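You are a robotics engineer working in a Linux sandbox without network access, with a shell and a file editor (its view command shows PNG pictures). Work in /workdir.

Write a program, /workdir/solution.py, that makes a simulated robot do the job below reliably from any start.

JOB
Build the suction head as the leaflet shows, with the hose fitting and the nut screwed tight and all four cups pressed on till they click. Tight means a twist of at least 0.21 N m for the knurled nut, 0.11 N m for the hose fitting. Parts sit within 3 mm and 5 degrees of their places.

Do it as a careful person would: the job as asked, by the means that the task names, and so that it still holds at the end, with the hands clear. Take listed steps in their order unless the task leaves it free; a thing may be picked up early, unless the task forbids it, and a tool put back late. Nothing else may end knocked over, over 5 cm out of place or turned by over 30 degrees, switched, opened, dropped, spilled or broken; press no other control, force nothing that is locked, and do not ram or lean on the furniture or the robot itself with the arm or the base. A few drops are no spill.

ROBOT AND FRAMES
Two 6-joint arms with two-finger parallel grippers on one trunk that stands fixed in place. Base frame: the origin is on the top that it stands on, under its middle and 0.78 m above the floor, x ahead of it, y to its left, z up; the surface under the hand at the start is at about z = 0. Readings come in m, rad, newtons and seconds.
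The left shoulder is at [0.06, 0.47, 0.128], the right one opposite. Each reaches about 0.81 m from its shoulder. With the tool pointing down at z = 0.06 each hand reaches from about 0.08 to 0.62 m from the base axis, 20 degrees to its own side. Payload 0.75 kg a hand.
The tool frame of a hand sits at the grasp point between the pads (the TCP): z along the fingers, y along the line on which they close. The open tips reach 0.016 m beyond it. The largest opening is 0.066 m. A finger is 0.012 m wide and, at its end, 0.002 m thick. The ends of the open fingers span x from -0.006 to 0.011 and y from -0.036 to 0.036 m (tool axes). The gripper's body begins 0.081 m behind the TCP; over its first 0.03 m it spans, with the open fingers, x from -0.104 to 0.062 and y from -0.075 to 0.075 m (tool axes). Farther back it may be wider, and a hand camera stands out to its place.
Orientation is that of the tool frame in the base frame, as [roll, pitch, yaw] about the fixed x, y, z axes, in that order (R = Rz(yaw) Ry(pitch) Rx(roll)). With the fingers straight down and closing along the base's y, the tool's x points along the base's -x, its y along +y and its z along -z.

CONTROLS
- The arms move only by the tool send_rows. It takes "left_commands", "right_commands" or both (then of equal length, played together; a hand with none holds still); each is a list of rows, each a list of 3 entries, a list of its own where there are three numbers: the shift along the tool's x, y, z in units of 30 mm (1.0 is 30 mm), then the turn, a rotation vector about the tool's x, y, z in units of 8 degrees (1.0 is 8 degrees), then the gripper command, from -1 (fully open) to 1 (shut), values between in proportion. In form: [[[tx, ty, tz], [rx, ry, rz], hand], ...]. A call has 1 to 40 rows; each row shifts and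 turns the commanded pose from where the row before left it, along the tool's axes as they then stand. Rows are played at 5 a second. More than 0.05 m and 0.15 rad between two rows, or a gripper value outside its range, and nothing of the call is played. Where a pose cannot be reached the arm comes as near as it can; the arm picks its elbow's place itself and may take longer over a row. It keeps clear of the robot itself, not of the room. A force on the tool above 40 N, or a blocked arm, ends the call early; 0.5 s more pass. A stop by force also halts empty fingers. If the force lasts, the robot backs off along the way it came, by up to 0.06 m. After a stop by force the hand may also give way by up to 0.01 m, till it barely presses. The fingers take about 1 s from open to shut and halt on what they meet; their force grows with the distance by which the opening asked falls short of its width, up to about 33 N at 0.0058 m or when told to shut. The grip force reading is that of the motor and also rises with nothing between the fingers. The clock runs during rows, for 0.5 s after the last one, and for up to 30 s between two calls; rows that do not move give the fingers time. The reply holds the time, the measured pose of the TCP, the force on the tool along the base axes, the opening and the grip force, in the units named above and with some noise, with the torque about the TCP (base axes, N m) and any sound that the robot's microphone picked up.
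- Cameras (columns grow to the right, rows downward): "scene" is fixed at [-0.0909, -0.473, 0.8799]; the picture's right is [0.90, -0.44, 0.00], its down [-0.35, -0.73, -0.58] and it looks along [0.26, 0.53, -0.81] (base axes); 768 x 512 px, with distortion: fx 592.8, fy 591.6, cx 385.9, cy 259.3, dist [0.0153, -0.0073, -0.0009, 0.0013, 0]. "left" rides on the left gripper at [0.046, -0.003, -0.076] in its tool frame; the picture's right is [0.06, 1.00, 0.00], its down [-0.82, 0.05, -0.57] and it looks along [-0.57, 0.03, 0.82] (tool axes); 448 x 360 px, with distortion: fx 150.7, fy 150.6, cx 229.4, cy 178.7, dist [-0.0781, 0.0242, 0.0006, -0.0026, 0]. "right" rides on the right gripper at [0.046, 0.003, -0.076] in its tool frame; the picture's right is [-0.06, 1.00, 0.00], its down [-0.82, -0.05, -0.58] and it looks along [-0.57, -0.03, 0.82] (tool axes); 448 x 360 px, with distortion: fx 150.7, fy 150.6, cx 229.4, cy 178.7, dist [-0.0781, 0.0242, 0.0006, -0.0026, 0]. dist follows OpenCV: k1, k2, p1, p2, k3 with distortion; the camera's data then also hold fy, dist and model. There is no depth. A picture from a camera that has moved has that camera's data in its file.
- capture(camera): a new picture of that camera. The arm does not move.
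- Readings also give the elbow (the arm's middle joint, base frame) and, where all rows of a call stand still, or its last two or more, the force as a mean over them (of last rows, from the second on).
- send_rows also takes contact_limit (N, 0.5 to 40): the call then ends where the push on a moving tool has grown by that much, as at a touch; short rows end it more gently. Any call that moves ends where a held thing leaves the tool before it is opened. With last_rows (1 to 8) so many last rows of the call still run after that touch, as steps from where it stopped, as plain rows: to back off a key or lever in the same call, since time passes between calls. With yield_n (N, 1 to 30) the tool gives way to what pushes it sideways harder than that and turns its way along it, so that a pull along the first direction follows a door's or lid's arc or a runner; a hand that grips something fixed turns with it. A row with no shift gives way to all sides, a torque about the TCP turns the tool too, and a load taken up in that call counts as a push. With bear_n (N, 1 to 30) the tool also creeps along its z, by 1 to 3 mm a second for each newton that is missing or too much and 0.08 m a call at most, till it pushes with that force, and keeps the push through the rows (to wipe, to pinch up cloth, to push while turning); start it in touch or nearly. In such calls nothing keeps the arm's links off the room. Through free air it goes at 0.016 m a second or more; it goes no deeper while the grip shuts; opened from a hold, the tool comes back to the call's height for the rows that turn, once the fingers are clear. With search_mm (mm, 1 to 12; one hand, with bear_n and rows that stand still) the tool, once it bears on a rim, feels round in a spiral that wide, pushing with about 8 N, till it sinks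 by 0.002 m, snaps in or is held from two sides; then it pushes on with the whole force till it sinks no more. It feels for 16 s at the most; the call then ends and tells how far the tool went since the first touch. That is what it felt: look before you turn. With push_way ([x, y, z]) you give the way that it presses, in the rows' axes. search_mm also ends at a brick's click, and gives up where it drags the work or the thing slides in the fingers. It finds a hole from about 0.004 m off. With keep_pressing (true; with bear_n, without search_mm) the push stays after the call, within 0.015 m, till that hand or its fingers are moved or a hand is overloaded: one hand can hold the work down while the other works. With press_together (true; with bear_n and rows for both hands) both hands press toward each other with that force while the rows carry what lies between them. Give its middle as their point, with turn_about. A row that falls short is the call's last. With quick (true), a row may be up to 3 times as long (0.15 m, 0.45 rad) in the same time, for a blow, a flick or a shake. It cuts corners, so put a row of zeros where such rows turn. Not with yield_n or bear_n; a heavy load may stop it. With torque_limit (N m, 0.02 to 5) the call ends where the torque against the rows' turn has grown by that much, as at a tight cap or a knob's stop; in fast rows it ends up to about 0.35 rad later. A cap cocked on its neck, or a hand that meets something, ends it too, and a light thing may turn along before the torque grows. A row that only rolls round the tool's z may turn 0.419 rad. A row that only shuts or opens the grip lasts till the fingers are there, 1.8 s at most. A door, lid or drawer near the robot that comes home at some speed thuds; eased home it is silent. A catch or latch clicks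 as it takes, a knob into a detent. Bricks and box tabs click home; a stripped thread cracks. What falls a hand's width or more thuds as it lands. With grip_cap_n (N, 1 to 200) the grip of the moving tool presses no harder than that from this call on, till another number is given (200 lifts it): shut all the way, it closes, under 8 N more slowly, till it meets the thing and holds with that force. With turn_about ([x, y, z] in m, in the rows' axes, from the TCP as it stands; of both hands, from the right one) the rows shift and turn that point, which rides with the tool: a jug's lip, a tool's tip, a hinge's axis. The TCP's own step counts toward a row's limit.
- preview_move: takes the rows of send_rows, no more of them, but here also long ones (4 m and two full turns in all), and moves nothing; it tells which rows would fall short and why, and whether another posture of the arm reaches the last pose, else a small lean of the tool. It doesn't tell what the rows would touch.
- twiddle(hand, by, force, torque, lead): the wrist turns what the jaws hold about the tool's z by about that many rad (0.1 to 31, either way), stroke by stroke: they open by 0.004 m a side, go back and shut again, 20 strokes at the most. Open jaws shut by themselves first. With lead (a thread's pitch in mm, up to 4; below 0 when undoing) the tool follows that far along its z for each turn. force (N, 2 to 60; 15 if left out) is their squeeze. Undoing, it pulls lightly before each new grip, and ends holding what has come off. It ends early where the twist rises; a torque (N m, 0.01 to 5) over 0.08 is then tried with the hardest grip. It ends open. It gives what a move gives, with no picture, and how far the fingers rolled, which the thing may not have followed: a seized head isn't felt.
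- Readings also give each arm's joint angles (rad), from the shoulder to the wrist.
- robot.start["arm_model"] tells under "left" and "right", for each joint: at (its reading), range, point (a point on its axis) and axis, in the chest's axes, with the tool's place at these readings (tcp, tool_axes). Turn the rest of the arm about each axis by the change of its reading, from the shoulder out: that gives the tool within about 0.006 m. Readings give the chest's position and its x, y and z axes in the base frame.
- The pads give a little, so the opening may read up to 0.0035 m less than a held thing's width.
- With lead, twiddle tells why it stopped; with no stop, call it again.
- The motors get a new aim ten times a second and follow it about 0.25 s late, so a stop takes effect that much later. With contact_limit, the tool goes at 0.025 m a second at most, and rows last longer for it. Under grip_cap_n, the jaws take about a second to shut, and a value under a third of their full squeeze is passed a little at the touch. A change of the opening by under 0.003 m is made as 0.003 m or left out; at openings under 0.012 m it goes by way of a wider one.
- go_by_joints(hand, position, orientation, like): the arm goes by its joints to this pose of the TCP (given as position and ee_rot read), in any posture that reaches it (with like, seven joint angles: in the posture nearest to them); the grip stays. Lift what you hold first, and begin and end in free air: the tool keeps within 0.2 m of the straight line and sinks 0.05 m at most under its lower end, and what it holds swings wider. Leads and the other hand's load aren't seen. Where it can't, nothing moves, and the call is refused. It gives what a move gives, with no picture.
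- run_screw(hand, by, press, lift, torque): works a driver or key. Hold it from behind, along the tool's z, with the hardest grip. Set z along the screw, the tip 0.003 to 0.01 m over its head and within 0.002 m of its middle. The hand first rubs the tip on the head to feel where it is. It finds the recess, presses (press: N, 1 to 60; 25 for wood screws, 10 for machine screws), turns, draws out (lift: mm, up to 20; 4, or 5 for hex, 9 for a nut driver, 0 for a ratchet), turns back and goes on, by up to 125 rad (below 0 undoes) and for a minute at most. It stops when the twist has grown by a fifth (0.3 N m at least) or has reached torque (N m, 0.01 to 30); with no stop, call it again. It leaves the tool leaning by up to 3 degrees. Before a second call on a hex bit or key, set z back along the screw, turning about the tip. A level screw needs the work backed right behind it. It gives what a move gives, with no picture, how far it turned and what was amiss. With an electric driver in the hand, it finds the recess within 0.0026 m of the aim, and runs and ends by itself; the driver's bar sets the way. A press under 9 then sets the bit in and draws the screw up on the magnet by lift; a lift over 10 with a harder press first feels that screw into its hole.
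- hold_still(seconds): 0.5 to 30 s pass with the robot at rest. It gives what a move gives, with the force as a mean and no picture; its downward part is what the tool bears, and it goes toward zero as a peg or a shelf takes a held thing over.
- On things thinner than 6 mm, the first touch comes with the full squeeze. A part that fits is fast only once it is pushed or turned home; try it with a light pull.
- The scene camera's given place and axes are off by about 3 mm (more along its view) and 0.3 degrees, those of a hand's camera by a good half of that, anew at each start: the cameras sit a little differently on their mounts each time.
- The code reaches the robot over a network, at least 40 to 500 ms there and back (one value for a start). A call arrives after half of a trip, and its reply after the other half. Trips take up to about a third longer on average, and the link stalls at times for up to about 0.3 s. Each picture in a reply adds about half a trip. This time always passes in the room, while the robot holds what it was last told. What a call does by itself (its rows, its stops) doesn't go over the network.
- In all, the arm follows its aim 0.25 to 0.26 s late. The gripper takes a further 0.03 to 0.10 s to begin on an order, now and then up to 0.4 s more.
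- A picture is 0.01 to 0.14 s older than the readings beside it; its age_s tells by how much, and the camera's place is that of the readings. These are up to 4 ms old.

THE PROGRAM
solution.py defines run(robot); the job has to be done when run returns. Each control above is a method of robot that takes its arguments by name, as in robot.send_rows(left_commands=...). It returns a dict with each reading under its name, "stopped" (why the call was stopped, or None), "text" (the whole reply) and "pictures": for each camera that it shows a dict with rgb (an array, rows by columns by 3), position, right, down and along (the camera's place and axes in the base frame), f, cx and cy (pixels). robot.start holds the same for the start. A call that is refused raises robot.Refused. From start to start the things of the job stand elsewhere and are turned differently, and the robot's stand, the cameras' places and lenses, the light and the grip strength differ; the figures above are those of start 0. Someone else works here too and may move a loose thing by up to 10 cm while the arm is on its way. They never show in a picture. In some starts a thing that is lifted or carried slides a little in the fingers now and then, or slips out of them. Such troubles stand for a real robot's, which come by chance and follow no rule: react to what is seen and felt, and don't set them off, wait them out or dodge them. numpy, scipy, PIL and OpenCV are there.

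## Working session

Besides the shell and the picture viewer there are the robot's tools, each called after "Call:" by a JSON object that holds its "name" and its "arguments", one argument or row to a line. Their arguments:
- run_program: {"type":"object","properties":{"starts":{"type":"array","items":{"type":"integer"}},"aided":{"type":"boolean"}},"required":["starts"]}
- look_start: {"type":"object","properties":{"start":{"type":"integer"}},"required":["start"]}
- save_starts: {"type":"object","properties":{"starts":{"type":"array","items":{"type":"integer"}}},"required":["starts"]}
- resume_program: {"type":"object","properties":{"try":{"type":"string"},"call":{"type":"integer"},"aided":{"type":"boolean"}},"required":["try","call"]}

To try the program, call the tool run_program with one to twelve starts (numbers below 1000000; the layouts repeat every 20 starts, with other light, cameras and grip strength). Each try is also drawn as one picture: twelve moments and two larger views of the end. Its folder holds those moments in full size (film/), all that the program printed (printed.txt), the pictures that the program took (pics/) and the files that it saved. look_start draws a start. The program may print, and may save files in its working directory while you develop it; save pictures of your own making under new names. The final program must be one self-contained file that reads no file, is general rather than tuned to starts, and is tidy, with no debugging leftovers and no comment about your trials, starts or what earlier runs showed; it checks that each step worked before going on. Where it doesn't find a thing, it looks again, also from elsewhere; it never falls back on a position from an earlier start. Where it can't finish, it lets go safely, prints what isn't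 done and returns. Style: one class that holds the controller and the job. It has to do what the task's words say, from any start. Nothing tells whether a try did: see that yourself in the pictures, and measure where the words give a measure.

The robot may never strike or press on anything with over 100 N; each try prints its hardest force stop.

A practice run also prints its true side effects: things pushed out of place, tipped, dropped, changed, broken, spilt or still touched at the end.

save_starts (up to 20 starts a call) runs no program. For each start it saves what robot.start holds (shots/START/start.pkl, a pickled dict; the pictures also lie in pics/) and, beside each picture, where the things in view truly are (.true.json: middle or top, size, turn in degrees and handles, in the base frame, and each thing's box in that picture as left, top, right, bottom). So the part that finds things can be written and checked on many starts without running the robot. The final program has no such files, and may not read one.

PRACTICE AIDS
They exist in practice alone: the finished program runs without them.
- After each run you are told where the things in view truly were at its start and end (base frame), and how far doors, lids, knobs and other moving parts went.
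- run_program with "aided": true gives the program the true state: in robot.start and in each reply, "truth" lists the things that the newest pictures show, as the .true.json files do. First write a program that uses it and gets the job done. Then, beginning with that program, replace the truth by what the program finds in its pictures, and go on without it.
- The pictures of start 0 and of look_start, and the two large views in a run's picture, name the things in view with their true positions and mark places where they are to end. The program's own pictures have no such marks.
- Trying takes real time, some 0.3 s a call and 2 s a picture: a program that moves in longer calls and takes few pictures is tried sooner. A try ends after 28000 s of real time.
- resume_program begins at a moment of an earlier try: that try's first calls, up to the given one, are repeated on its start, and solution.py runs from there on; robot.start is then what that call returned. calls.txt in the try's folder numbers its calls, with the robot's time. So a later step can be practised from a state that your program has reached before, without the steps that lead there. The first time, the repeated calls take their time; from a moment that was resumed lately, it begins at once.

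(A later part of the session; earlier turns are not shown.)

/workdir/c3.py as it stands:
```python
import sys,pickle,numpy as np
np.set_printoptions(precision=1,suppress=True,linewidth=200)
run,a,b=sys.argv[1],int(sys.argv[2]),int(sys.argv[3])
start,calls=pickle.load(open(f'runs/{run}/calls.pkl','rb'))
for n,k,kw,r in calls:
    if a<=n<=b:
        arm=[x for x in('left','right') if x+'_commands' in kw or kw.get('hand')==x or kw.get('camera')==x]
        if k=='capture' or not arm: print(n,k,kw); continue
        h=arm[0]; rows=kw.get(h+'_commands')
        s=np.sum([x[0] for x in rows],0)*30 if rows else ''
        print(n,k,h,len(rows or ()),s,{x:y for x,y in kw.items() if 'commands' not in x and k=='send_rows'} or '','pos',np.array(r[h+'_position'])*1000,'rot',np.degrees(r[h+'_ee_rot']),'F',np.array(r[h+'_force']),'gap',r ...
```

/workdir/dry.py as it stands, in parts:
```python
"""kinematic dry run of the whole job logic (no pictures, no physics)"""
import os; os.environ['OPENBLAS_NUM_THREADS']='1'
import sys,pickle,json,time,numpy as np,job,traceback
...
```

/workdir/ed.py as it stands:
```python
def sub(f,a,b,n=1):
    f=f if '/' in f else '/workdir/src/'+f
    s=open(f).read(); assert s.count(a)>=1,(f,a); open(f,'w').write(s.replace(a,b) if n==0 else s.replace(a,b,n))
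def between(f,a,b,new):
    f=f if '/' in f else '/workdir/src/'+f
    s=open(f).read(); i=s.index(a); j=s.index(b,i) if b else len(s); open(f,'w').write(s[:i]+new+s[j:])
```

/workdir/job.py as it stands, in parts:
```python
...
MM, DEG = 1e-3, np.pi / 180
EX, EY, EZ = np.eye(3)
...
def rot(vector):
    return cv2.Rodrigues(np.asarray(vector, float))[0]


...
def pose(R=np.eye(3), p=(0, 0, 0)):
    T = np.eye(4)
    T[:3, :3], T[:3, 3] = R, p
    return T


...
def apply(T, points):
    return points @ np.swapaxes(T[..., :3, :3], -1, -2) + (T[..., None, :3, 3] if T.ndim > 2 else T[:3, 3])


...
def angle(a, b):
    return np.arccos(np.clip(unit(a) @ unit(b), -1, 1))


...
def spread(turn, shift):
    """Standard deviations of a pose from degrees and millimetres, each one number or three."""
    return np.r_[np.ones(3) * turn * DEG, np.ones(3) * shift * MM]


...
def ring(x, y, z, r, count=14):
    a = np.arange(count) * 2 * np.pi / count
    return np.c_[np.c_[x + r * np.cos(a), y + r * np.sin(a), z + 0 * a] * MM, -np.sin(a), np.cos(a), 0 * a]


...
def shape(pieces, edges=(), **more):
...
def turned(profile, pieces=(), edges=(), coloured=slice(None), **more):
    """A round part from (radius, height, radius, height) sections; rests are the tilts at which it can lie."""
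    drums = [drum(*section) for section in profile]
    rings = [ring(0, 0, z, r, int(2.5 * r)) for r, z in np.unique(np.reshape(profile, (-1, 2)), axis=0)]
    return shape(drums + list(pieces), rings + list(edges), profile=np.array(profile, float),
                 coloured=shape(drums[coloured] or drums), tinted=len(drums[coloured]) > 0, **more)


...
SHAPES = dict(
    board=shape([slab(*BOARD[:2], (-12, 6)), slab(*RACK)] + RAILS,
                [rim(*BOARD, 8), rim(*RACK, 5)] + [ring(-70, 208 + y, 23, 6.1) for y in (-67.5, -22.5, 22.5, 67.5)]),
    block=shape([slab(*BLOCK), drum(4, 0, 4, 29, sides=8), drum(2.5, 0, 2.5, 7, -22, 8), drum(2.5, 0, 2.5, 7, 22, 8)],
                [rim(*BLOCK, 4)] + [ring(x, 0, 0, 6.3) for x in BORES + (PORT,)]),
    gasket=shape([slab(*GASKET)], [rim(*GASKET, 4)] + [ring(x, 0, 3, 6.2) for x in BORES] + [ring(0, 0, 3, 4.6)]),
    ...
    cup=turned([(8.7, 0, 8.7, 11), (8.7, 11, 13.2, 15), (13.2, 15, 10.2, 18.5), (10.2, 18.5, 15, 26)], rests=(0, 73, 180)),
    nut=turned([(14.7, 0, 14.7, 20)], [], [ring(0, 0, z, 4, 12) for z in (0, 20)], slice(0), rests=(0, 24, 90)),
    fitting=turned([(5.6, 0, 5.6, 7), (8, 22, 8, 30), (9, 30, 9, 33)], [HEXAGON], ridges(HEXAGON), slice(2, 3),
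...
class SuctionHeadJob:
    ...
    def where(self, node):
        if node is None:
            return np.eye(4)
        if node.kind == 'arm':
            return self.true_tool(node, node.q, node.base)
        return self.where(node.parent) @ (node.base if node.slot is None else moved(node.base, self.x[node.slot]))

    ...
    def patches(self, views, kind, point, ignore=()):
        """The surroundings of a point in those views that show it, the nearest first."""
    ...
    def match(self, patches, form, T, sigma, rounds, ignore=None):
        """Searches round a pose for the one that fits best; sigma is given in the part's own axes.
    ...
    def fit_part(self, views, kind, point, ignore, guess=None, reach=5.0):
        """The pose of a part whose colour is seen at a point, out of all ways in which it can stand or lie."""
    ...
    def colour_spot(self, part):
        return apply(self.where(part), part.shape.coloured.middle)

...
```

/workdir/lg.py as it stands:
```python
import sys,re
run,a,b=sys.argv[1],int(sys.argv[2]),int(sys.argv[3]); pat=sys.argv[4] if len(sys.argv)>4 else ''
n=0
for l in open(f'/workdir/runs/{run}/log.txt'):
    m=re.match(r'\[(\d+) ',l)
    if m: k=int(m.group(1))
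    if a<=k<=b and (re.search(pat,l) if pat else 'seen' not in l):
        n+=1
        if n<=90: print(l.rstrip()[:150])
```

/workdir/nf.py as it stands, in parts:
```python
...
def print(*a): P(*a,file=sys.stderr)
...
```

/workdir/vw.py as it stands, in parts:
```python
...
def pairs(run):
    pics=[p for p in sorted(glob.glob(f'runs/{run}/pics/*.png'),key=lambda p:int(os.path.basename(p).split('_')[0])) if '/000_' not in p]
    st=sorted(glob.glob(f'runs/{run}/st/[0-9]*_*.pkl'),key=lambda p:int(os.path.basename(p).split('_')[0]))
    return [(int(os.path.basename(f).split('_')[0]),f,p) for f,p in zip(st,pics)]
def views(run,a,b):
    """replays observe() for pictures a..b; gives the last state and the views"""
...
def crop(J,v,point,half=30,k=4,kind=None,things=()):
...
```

```bash
cd /workdir; cat > nv.py <<'E'
"""nv.py kind run:n ... crops of a part with gamma"""
import sys,vw,job,cv2,numpy as np
from job import *
ims=[]
for a in sys.argv[2:]:
    run,n=a.split(':'); n=[m for m,f,p in vw.pairs(run) if m>=int(n)][0]
    J,(v,)=vw.views(run,n,n); t=[p for p in J.parts if p.kind==sys.argv[1]][0]
    v.image=v.image**.55
    c=vw.crop(J,v,apply(J.where(t),t.shape.middle),half=44,k=3); ims.append(c if c is not None else np.zeros((264,264,3),np.uint8))
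cv2.imwrite('v/a.png',np.vstack([vw.row(ims[i:i+6],6) for i in range(0,len(ims),6)]))
E
python3 nv.py nut 039_start123:{551,555,558,564,567,570,578,580,582,585,591,594} 039_start127:{475,477,479,482,488,528} 039_start133:{640,642,644,647,672,675}
```

```text
(no output)
```

View /workdir/v/a.png

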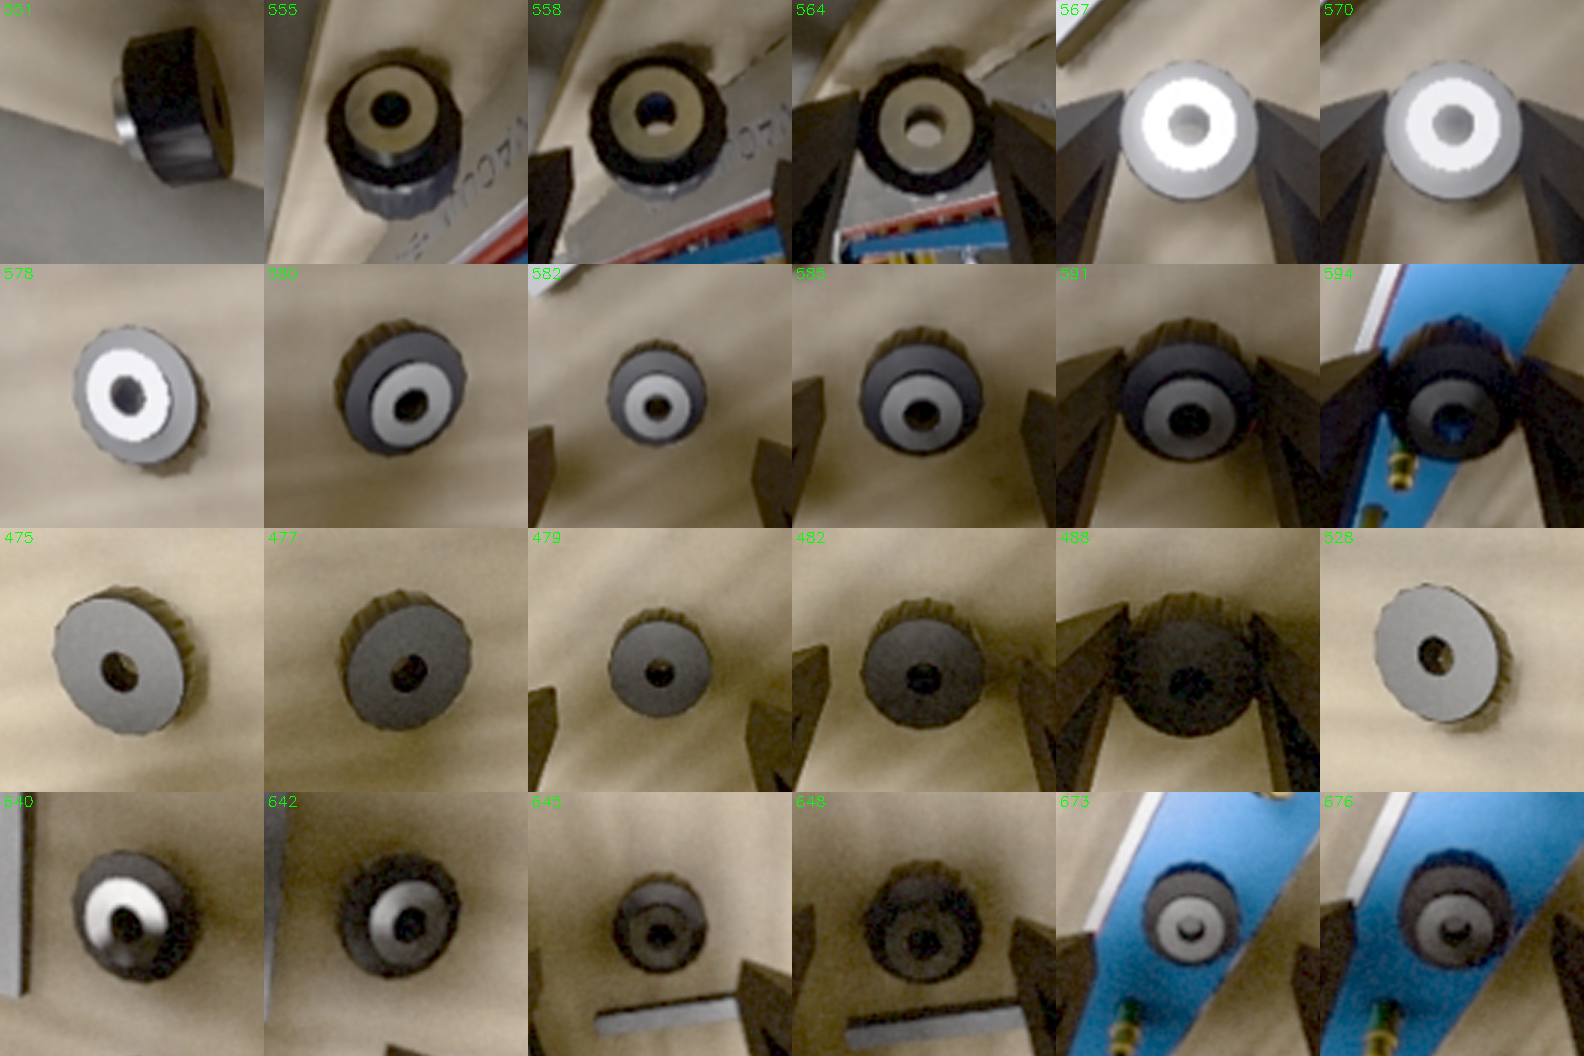

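```bash
cd /workdir; cat > h6.py <<'E'
import sys,vw,job,cv2,numpy as np
from job import *
def nut(r,h,R=14.7,H=20): return turned([(r,0,r,h),(R,h,R,H)],[],[ring(0,0,z,4,12) for z in(0,H)],slice(0),rests=(0,))
cases=[('039_start123',551,553,90),('039_start123',578,580,180),('039_start133',640,642,180),('039_start124',550,552,90),('039_start124',578,580,90),('039_start121',550,552,90)]
D=[]
for run,a,b,tilt in cases:
    J,V=vw.views(run,a,b); t=J.nut; job.SHAPES['nut']=t.shape=nut(9,6); t.shape.rests=(90,) if tilt==90 else (180,)
    m,s,T=J.fit_part(V,'nut',J.colour_spot(t),[t]); print(run,a,round(m),round(s,2),T[:3,3]*1000,T[:3,2]); D.append((J,J.patches(V,'nut',apply(T,t.shape.middle),[t]),T))
for r in(8.3,9,9.7):
    print(r,[round(float(np.mean([J.match(p,nut(r,h),T,spread(3,1.5),(1,0,0,0))[1] for J,p,T in D])),3) for h in(3,4,5,6,7)])
E
python3 h6.py
```

```text
039_start123 551 201 0.47 [169.3   96.01  21.36] [ 0.43 -0.9   0.  ]
039_start123 578 352 0.58 [274.22 169.47  26.  ] [ 0. -0. -1.]
039_start133 640 286 0.51 [366.52 134.63  26.  ] [ 0.  0. -1.]
039_start124 550 139 0.42 [165.91 -31.63  19.9 ] [ 0.96 -0.28  0.02]
039_start124 578 171 0.47 [ 362.71 -249.85   20.57] [-0.7   0.71 -0.  ]
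039_start121 550 124 0.4 [292.93  19.46  67.64] [1.   0.08 0.04]
8.3 [0.387, 0.4, 0.442, 0.453, 0.401]
9 [0.409, 0.418, 0.477, 0.478, 0.428]
9.7 [0.399, 0.419, 0.468, 0.463, 0.402]
```

```bash
cd /workdir; python3 - <<'E'
from ed import *
sub('a_head.py',"nut=turned([(14.7, 0, 14.7, 20)], [], [ring(0, 0, z, 4, 12) for z in (0, 20)], slice(0), rests=(0, 24, 90)),",
"""nut=turned([(9.1, 0, 9.1, 5.5), (14.7, 5.5, 14.7, 20)], [], [ring(0, 0, z, 4, 12) for z in (0, 20)], slice(0),
               rests=(0, 24, 44, 90, 180)),""")
E
./build.sh; cat > h7.py <<'E'
import os; os.environ['OPENBLAS_NUM_THREADS']='1'
import sys,vw,job,cv2,numpy as np,re
from job import *
kind=sys.argv[1]
for run in sys.argv[2:]:
    ns=[int(re.match(r'\[(\d+)',l).group(1)) for l in open(f'runs/{run}/log.txt') if 'inspect '+kind in l][:3]
    out=[]
    for n in ns:
        J,V=vw.views(run,n-2,n); t=[p for p in J.parts if p.kind==kind][0]; res={}
        rests=t.shape.rests
        m,s,T=J.fit_part(V,kind,J.colour_spot(t),[t],J.where(t))
        T2=T@pose(p=t.shape.middle)@pose(rot(EY*np.pi))@pose(p=-t.shape.middle)
        P=J.patches(V,kind,apply(T,t.shape.middle),[t]); m2,s2,_=J.match(P,t.shape,T2,spread(3,2),(2,1.5,1,0,0,0),[t])
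        out.append(f'{n}: tilt {angle(T[:3,2],EZ)/DEG:.0f} m {m:.0f}/{m2:.0f} s {s:.2f}/{s2:.2f}')
    print(run[-7:],' | '.join(out),flush=True)
E
R=$(ls runs | grep '^03[49]_start'); A=$(echo "$R" | head -14); B=$(echo "$R" | tail -10); (python3 h7.py nut $A > v/a.txt & python3 h7.py nut $B > v/b.txt; wait); cat v/a.txt v/b.txt
```

```text
start76 378: tilt 0 m 161/45 s 0.46/0.21 | 406: tilt 0 m 278/93 s 0.63/0.27
start77 440: tilt 0 m 158/49 s 0.45/0.22
start78 411: tilt 5 m 204/60 s 0.53/0.22
start79 393: tilt 0 m 180/69 s 0.50/0.25 | 420: tilt 0 m 197/94 s 0.53/0.29
start80 343: tilt 0 m 182/75 s 0.48/0.25
start83 338: tilt 0 m 217/46 s 0.54/0.21
start85 509: tilt 0 m 246/85 s 0.58/0.26
start87 435: tilt 0 m 218/111 s 0.54/0.30
start88 368: tilt 0 m 222/94 s 0.56/0.28
start92 366: tilt 0 m 243/87 s 0.58/0.26 | 394: tilt 0 m 238/99 s 0.59/0.29
start96 541: tilt 0 m 172/48 s 0.46/0.21 | 569: tilt 0 m 248/91 s 0.60/0.27
start97 348: tilt 0 m 162/28 s 0.43/0.19
tart108 420: tilt 0 m 218/70 s 0.56/0.25
tart121 451: tilt 5 m 154/73 s 0.46/0.24 | 504: tilt 92 m 7/-10 s 0.16/0.13 | 532: tilt 82 m 76/114 s 0.30/0.34
tart122 463: tilt 25 m 202/93 s 0.55/0.27 | 490: tilt 0 m 277/102 s 0.64/0.28
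tart123 553: tilt 90 m 204/120 s 0.48/0.34 | 580: tilt 180 m 370/123 s 0.60/0.41 | 683: tilt 1 m 121/357 s 0.39/0.62
tart124 439: tilt 71 m 59/50 s 0.28/0.27 | 451: tilt 0 m 154/79 s 0.48/0.27 | 531: tilt 180 m 67/33 s 0.24/0.22
tart125 775: tilt 0 m 222/82 s 0.59/0.27
tart127 477: tilt 0 m 242/73 s 0.60/0.25 | 530: tilt 0 m 235/96 s 0.60/0.29
tart129 
tart131 759: tilt 0 m 240/97 s 0.60/0.28
tart133 589: tilt 0 m 186/76 s 0.49/0.25 | 642: tilt 180 m 290/108 s 0.51/0.38 | 812: tilt 180 m 276/96 s 0.48/0.35
tart136 433: tilt 0 m 138/63 s 0.40/0.23 | 481: tilt 2 m 215/105 s 0.57/0.29 | 509: tilt 86 m -38/-57 s 0.06/0.04
tart138 772: tilt 2 m 170/73 s 0.49/0.24
```

```bash
cd /workdir; python3 lg.py 039_start129 175 430 'INJECT|TROUB|drag|move|fetch|seek|block at|make sure|stopped|refit' | cut -c1-140 | head -40; python3 lg.py 039_start131 170 400 'INJECT|TROUB|drag|move|fetch|block at|make sure|stopped|reach' | cut -c1-140 | head -30;  H=330 python3 ov.py 039_start129 186 301 303; cp v/ov.png v/o1.png; H=330 python3 ov.py 039_start131 178 289 292; python3 -c "
import cv2,numpy as np
a,c=[cv2.imread('v/'+x+'.png') for x in('o1','ov')]
cv2.imwrite('v/a.png',np.vstack([a,c]))"
```

```text
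[179 355s] INJECT gasket 0.63 [327.3  41.2  98.3]
[181 361s] TROUBLE the gasket was dropped on purpose
[186 370s] seek gasket scene 0.85 [365.5  33.4  17.4]
[190 378s]    refit gasket 136.0 0.45
[190 378s] make sure gasket False False
[192 383s] seek gasket scene 0.85 [366.1  33.2  14.7]
[223 427s] move stem left 2.54 90.0 [310.6 255.6  15.2]
[236 448s] INJECT stem 0.5 [302.3 195.1  65.2]
[238 451s] TROUBLE the stem was dropped on purpose
[275 506s] move stem left 2.0 50.0 [240.2  85.6   6. ]
[303 563s] TROUBLE the gasket cannot be brought to its place
[313 579s] block at [310.9   5.8  37.7] [0.1 0.6]
[318 591s] move stem right 3.2 0.00011459665254114654 [ 239.7 -244.3    6.5]
[346 636s] block at [310.8   6.   37.6] [-0.   0.7]
[351 648s] move cup right 3.19 0.00011459665254114654 [ 239.7 -244.1    6.5]
[379 694s] block at [310.8   6.   37.6] [0.1 0.6]
[383 701s] move stem left 3.18 0.00011459665254114654 [330.1 235.8   5.5]
[410 744s] block at [310.7   6.3  37.8] [0.3 0.6]
[410 744s] TROUBLE the block has no good place
[420 763s] block at [310.5   5.4  37.2] [0.  0.3]
[420 763s] TROUBLE the block has no good place
[430 781s] block at [310.6   6.   37.2] [-0.   0.5]
[430 781s] TROUBLE the block has no good place
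[171 374s] INJECT gasket 0.85 [182.8   1.4 111.5]
[173 379s] TROUBLE the gasket was dropped on purpose
[182 397s] make sure gasket False False
[216 465s] move stem right 2.62 100.0 [ 282.4 -247.6   15.2]
[225 489s] reach stem right error [-0.8 -1.1 -0.9 -0.6 -0.6  1.2]
[244 527s] drag gasket right [-21.2  21.2   0. ]
[287 627s] fetch gasket right 1.94 0.00011459665254114654
[294 645s] TROUBLE the right hand met something
[304 665s] fetch gasket left 1.93 0.00011459665254114654
[310 678s] TROUBLE the left hand met something
[320 697s] fetch gasket right 1.14 0.00011459665254114654
[327 714s] TROUBLE the right hand met something
[337 734s] fetch gasket left 1.09 0.00011459665254114654
[345 752s] reach gasket left error [-0.9 -1.2  1.5 -0.6 -0.8 -2.3]
[347 758s] TROUBLE the gasket is not in the fingers (0.0)
```

View /workdir/v/a.png

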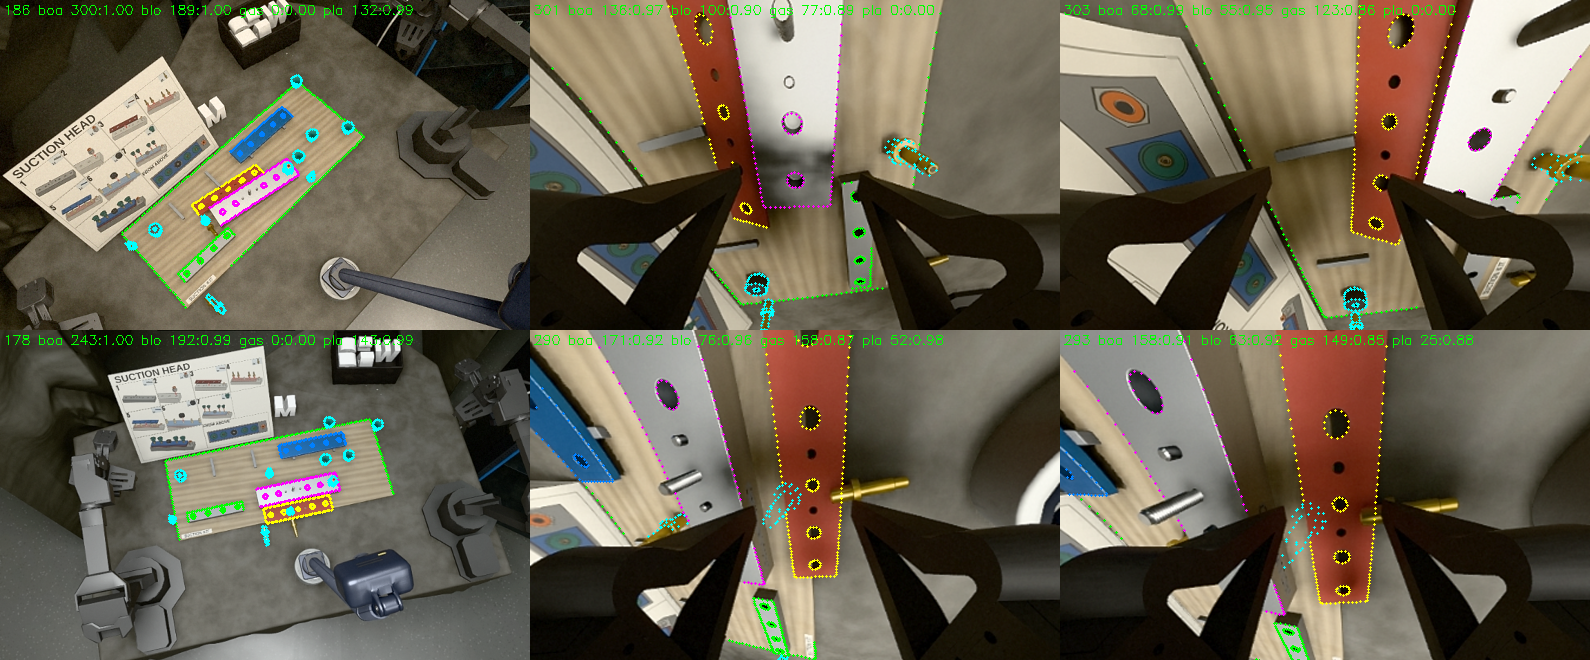

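```bash
cd /workdir; python3 lg.py 039_start124 466 545 'spot nut|inspect|TROUB|move|make' | cut -c1-140; python3 lg.py 039_start121 466 545 'spot nut|inspect|TROUB|move|make' | cut -c1-140;python3 lg.py 039_start133 170 260 'INJECT|TROUB|drag|move|fetch|block at|make sure|stopped|seek' | cut -c1-140; python3 lg.py 039_start125 100 200 'inspect|TROUB|move|fetch|take|stopped' | cut -c1-140; python3 lg.py 039_start125 385 400 'inspect|TROUB|move|fetch|take|stopped' | cut -c1-140;  python3 lg.py 039_start123 30 60 'inspect|TROUB|move|fetch|take|stopped' | cut -c1-140; python3 c3.py 039_start123 42 47 | cut -c1-220
```

```text
[467 912s] TROUBLE the nut was dropped on purpose
[476 927s] make sure nut False False
[500 964s] spot nut [171.4 -32.3  12. ] 0.51 81 0.26 15
[500 964s] spot nut [224.2 121.7  22. ] 0.28 109 0.31 0
[500 964s] spot nut [ 31.4 344.7  12. ] 0.27 17 0.27 94
[500 964s] spot nut [112.4 435.4  22. ] 0.25 1 0.47 1
[501 968s] TROUBLE a place cannot be looked at
[526 1002s] spot nut [171.5 -32.4  12. ] 0.52 84 0.26 15
[526 1002s] spot nut [ 32.5 342.6  12. ] 0.29 10 0.25 18
[526 1002s] spot nut [224.2 121.7  22. ] 0.28 111 0.32 0
[526 1002s] spot nut [223.5 212.3  22. ] 0.26 68 0.25 0
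[531 1014s] inspect nut 34 0.22 [175.3 -26.3  14.9] [4.  8.9 7.3] 40
[531 1014s] move nut left 2.95 5.0 [310.   12.5   6. ]
[542 1039s] TROUBLE the nut is not in the fingers (0.0198)
[466 866s] TROUBLE the nut was dropped on purpose
[475 881s] make sure nut False False
[499 917s] spot nut [320.5  23.1  50. ] 0.41 39 0.23 36
[499 917s] spot nut [ 222.5 -355.5   12. ] 0.33 63 0.34 105
[499 917s] spot nut [ 570.4 -445.1   12. ] 0.29 21 0.27 29
[499 917s] spot nut [263.  116.7  12. ] 0.27 50 0.23 97
[504 926s] inspect nut 22 0.2 [ 234.6 -363.    30.7] [ 2.2 -1.9 -3.4] 103
[528 961s] spot nut [319.8  22.5  50. ] 0.44 46 0.24 38
[528 961s] spot nut [ 562.9 -437.    22. ] 0.29 24 0.28 28
[528 961s] spot nut [262.9 116.7  12. ] 0.27 50 0.23 97
[528 961s] spot nut [ 258.7 -110.9   12. ] 0.26 -7 0.14 102
[532 970s] inspect nut 58 0.26 [301.9  24.1  52.9] [-14.    2.4   3.1] 1
[542 987s] TROUBLE the nut is not in the fingers (0.02)
[172 365s] INJECT gasket 1 [165.8 -11.4  98.1]
[174 370s] TROUBLE the gasket was dropped on purpose
[179 379s] seek gasket scene 0.59 [162.1 -13.   25.3]
[183 388s] make sure gasket False False
[185 393s] seek gasket scene 0.57 [161.8 -12.7  25.5]
[187 397s] seek gasket left 0.34 [172.6  -8.7   5. ]
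[189 400s] seek gasket left 0.043895194636255734 [213.9 202.1  16. ]
[191 404s] seek gasket left 0.19 [179.  -73.2  15.1]
[193 407s] seek gasket left 0.41 [173.1 -10.5   4.6]
[195 412s] seek gasket left 0.08808713721488981 [189.3  -2.6  33. ]
[198 419s] seek gasket right 0.29 [172.6  -9.6   7. ]
[200 422s] seek gasket right 0.0 [ 364. -140.    6.]
[202 426s] seek gasket right 0.29 [174.4  30.9   3.7]
[204 429s] seek gasket right 0.44 [172.7 -11.6   6.9]
[206 434s] seek gasket right 0.09332503814304602 [195.1 -37.3  30.7]
[212 448s] TROUBLE the gasket cannot be brought to its place
[222 474s] block at [209.4  -8.8  38.1] [0. 0.]
[226 479s] move stem right 3.17 0.00011459665254114654 [ 271.8 -215.3    5.9]
[249 519s] move block left 2.43 0.00011459665254114654 [268.7   5.1  38. ]
[109 224s] take fitting gap 0.0205 centred by -0.2
[112 229s]    send_rows stopped in row 6 (right hand): the held thing left the tool
[112 229s] TROUBLE the fitting slipped out of the fingers
[151 295s] inspect fitting 216 0.37 [ 320.5 -187.1   17.4] [-0.2 -0.3  0.5] 91
[151 295s] move fitting right 2.31 100.0 [ 287.6 -258.7   17. ]
[161 315s] take fitting gap 0.0232 centred by 0.67
[163 318s]    send_rows stopped in row 6 (right hand): the held thing left the tool
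[163 318s] TROUBLE the fitting slipped out of the fingers
[197 373s] inspect fitting 225 0.39 [ 311.9 -185.7   17.8] [-0.6 -0.5  1.4] 91
[197 373s] move fitting right 1.5 100.0 [ 287.7 -258.6   17. ]
[385 775s] fetch gasket right 1.0 20.0
[393 790s] TROUBLE the right hand met something
[39 89s] inspect fitting 201 0.38 [ 368.3 -235.2   16.2] [0.6 1.1 0.9] 89
[39 89s] move fitting right 1.2 50.0 [ 319.1 -220.8    6. ]
[47 107s] TROUBLE the right hand met something
[57 126s] inspect fitting 174 0.35 [ 367.7 -235.6   16.2] [-0.1 -0.9  0. ] 90
[57 126s] move fitting right 0.57 60.0 [ 228.6 -220.4    5.9]
42 send_rows right 6 [-12.3  -1.2  15.2]  pos [ 348.7 -214.5   48.5] rot [-178.   -38.4  -40.1] F [-0.2  1.4  4.3] gap 0.04  
43 send_rows right 6 [-6.9  1.   8.4]  pos [ 348.5 -214.8   37. ] rot [-177.9  -38.4  -40.2] F [0.5 2.1 4.3] gap 0.04  
44 capture {'camera': 'right'}
45 send_rows right 6 [-4.5  0.8  5.4]  pos [ 347.9 -215.2   29.6] rot [-177.8  -38.6  -39.7] F [-0.2 -1.3  3.2] gap 0.04  
46 send_rows right 6 [-2.4  0.3  2.9]  pos [ 347.6 -215.4   28.7] rot [-178.   -38.6  -39.6] F [-2.3 -6.3  9.4] gap 0.04  
47 send_rows right 6 [-2.9  0.1  3.6]  pos [ 348.  -214.9   28.3] rot [-178.   -38.5  -39.3] F [-4.2 -8.3 17.8] gap 0.04  
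```

```bash
cd /workdir && ls && cat build.sh && wc -l src/*.py
```

```text
__pycache__
build.sh
c1.py
c2.py
c3.py
c4.py
dev.py
dry.py
dv.py
ed.py
ef.py
f1.py
f2.py
f3.py
f4.pkl
f4.py
f5.py
f6.py
full.py
g1.py
g2.py
g3.py
g4.py
g5.py
g6.py
g7.py
g8.py
h1.py
h2.py
h3.py
h4.py
h5.py
h6.py
h7.py
inj.py
job.py
k1.pkl
k1.py
k2.pkl
k2.py
k3.py
kin.py
lay.py
lg.py
m1.py
mont.py
mv.py
nf.py
nv.py
ov.py
p1.py
pics
plot.py
pr1.py
runs
s1.py
s10.py
s2.py
s3.py
s4.py
s5.py
s6.py
s7.py
s8.py
s9.py
sc.py
shots
solution.py
src
src_029
src_030
src_033
src_038
start0
sv.py
t1.py
t10.py
t11.py
t2.py
t3.py
t4.py
t5.py
t6.py
t7.py
t8.py
t9.py
tl.py
top.py
tq.py
tr.py
tw.py
v
vw.py
wrap.py
#!/bin/bash
cd /workdir; cat src/*.py > job.py
   392 src/a_head.py
   332 src/b_core.py
   105 src/c_find.py
   131 src/c_parts.py
   212 src/d_move.py
   199 src/e_look.py
   305 src/f_plan.py
   295 src/g_job.py
  1971 total
```

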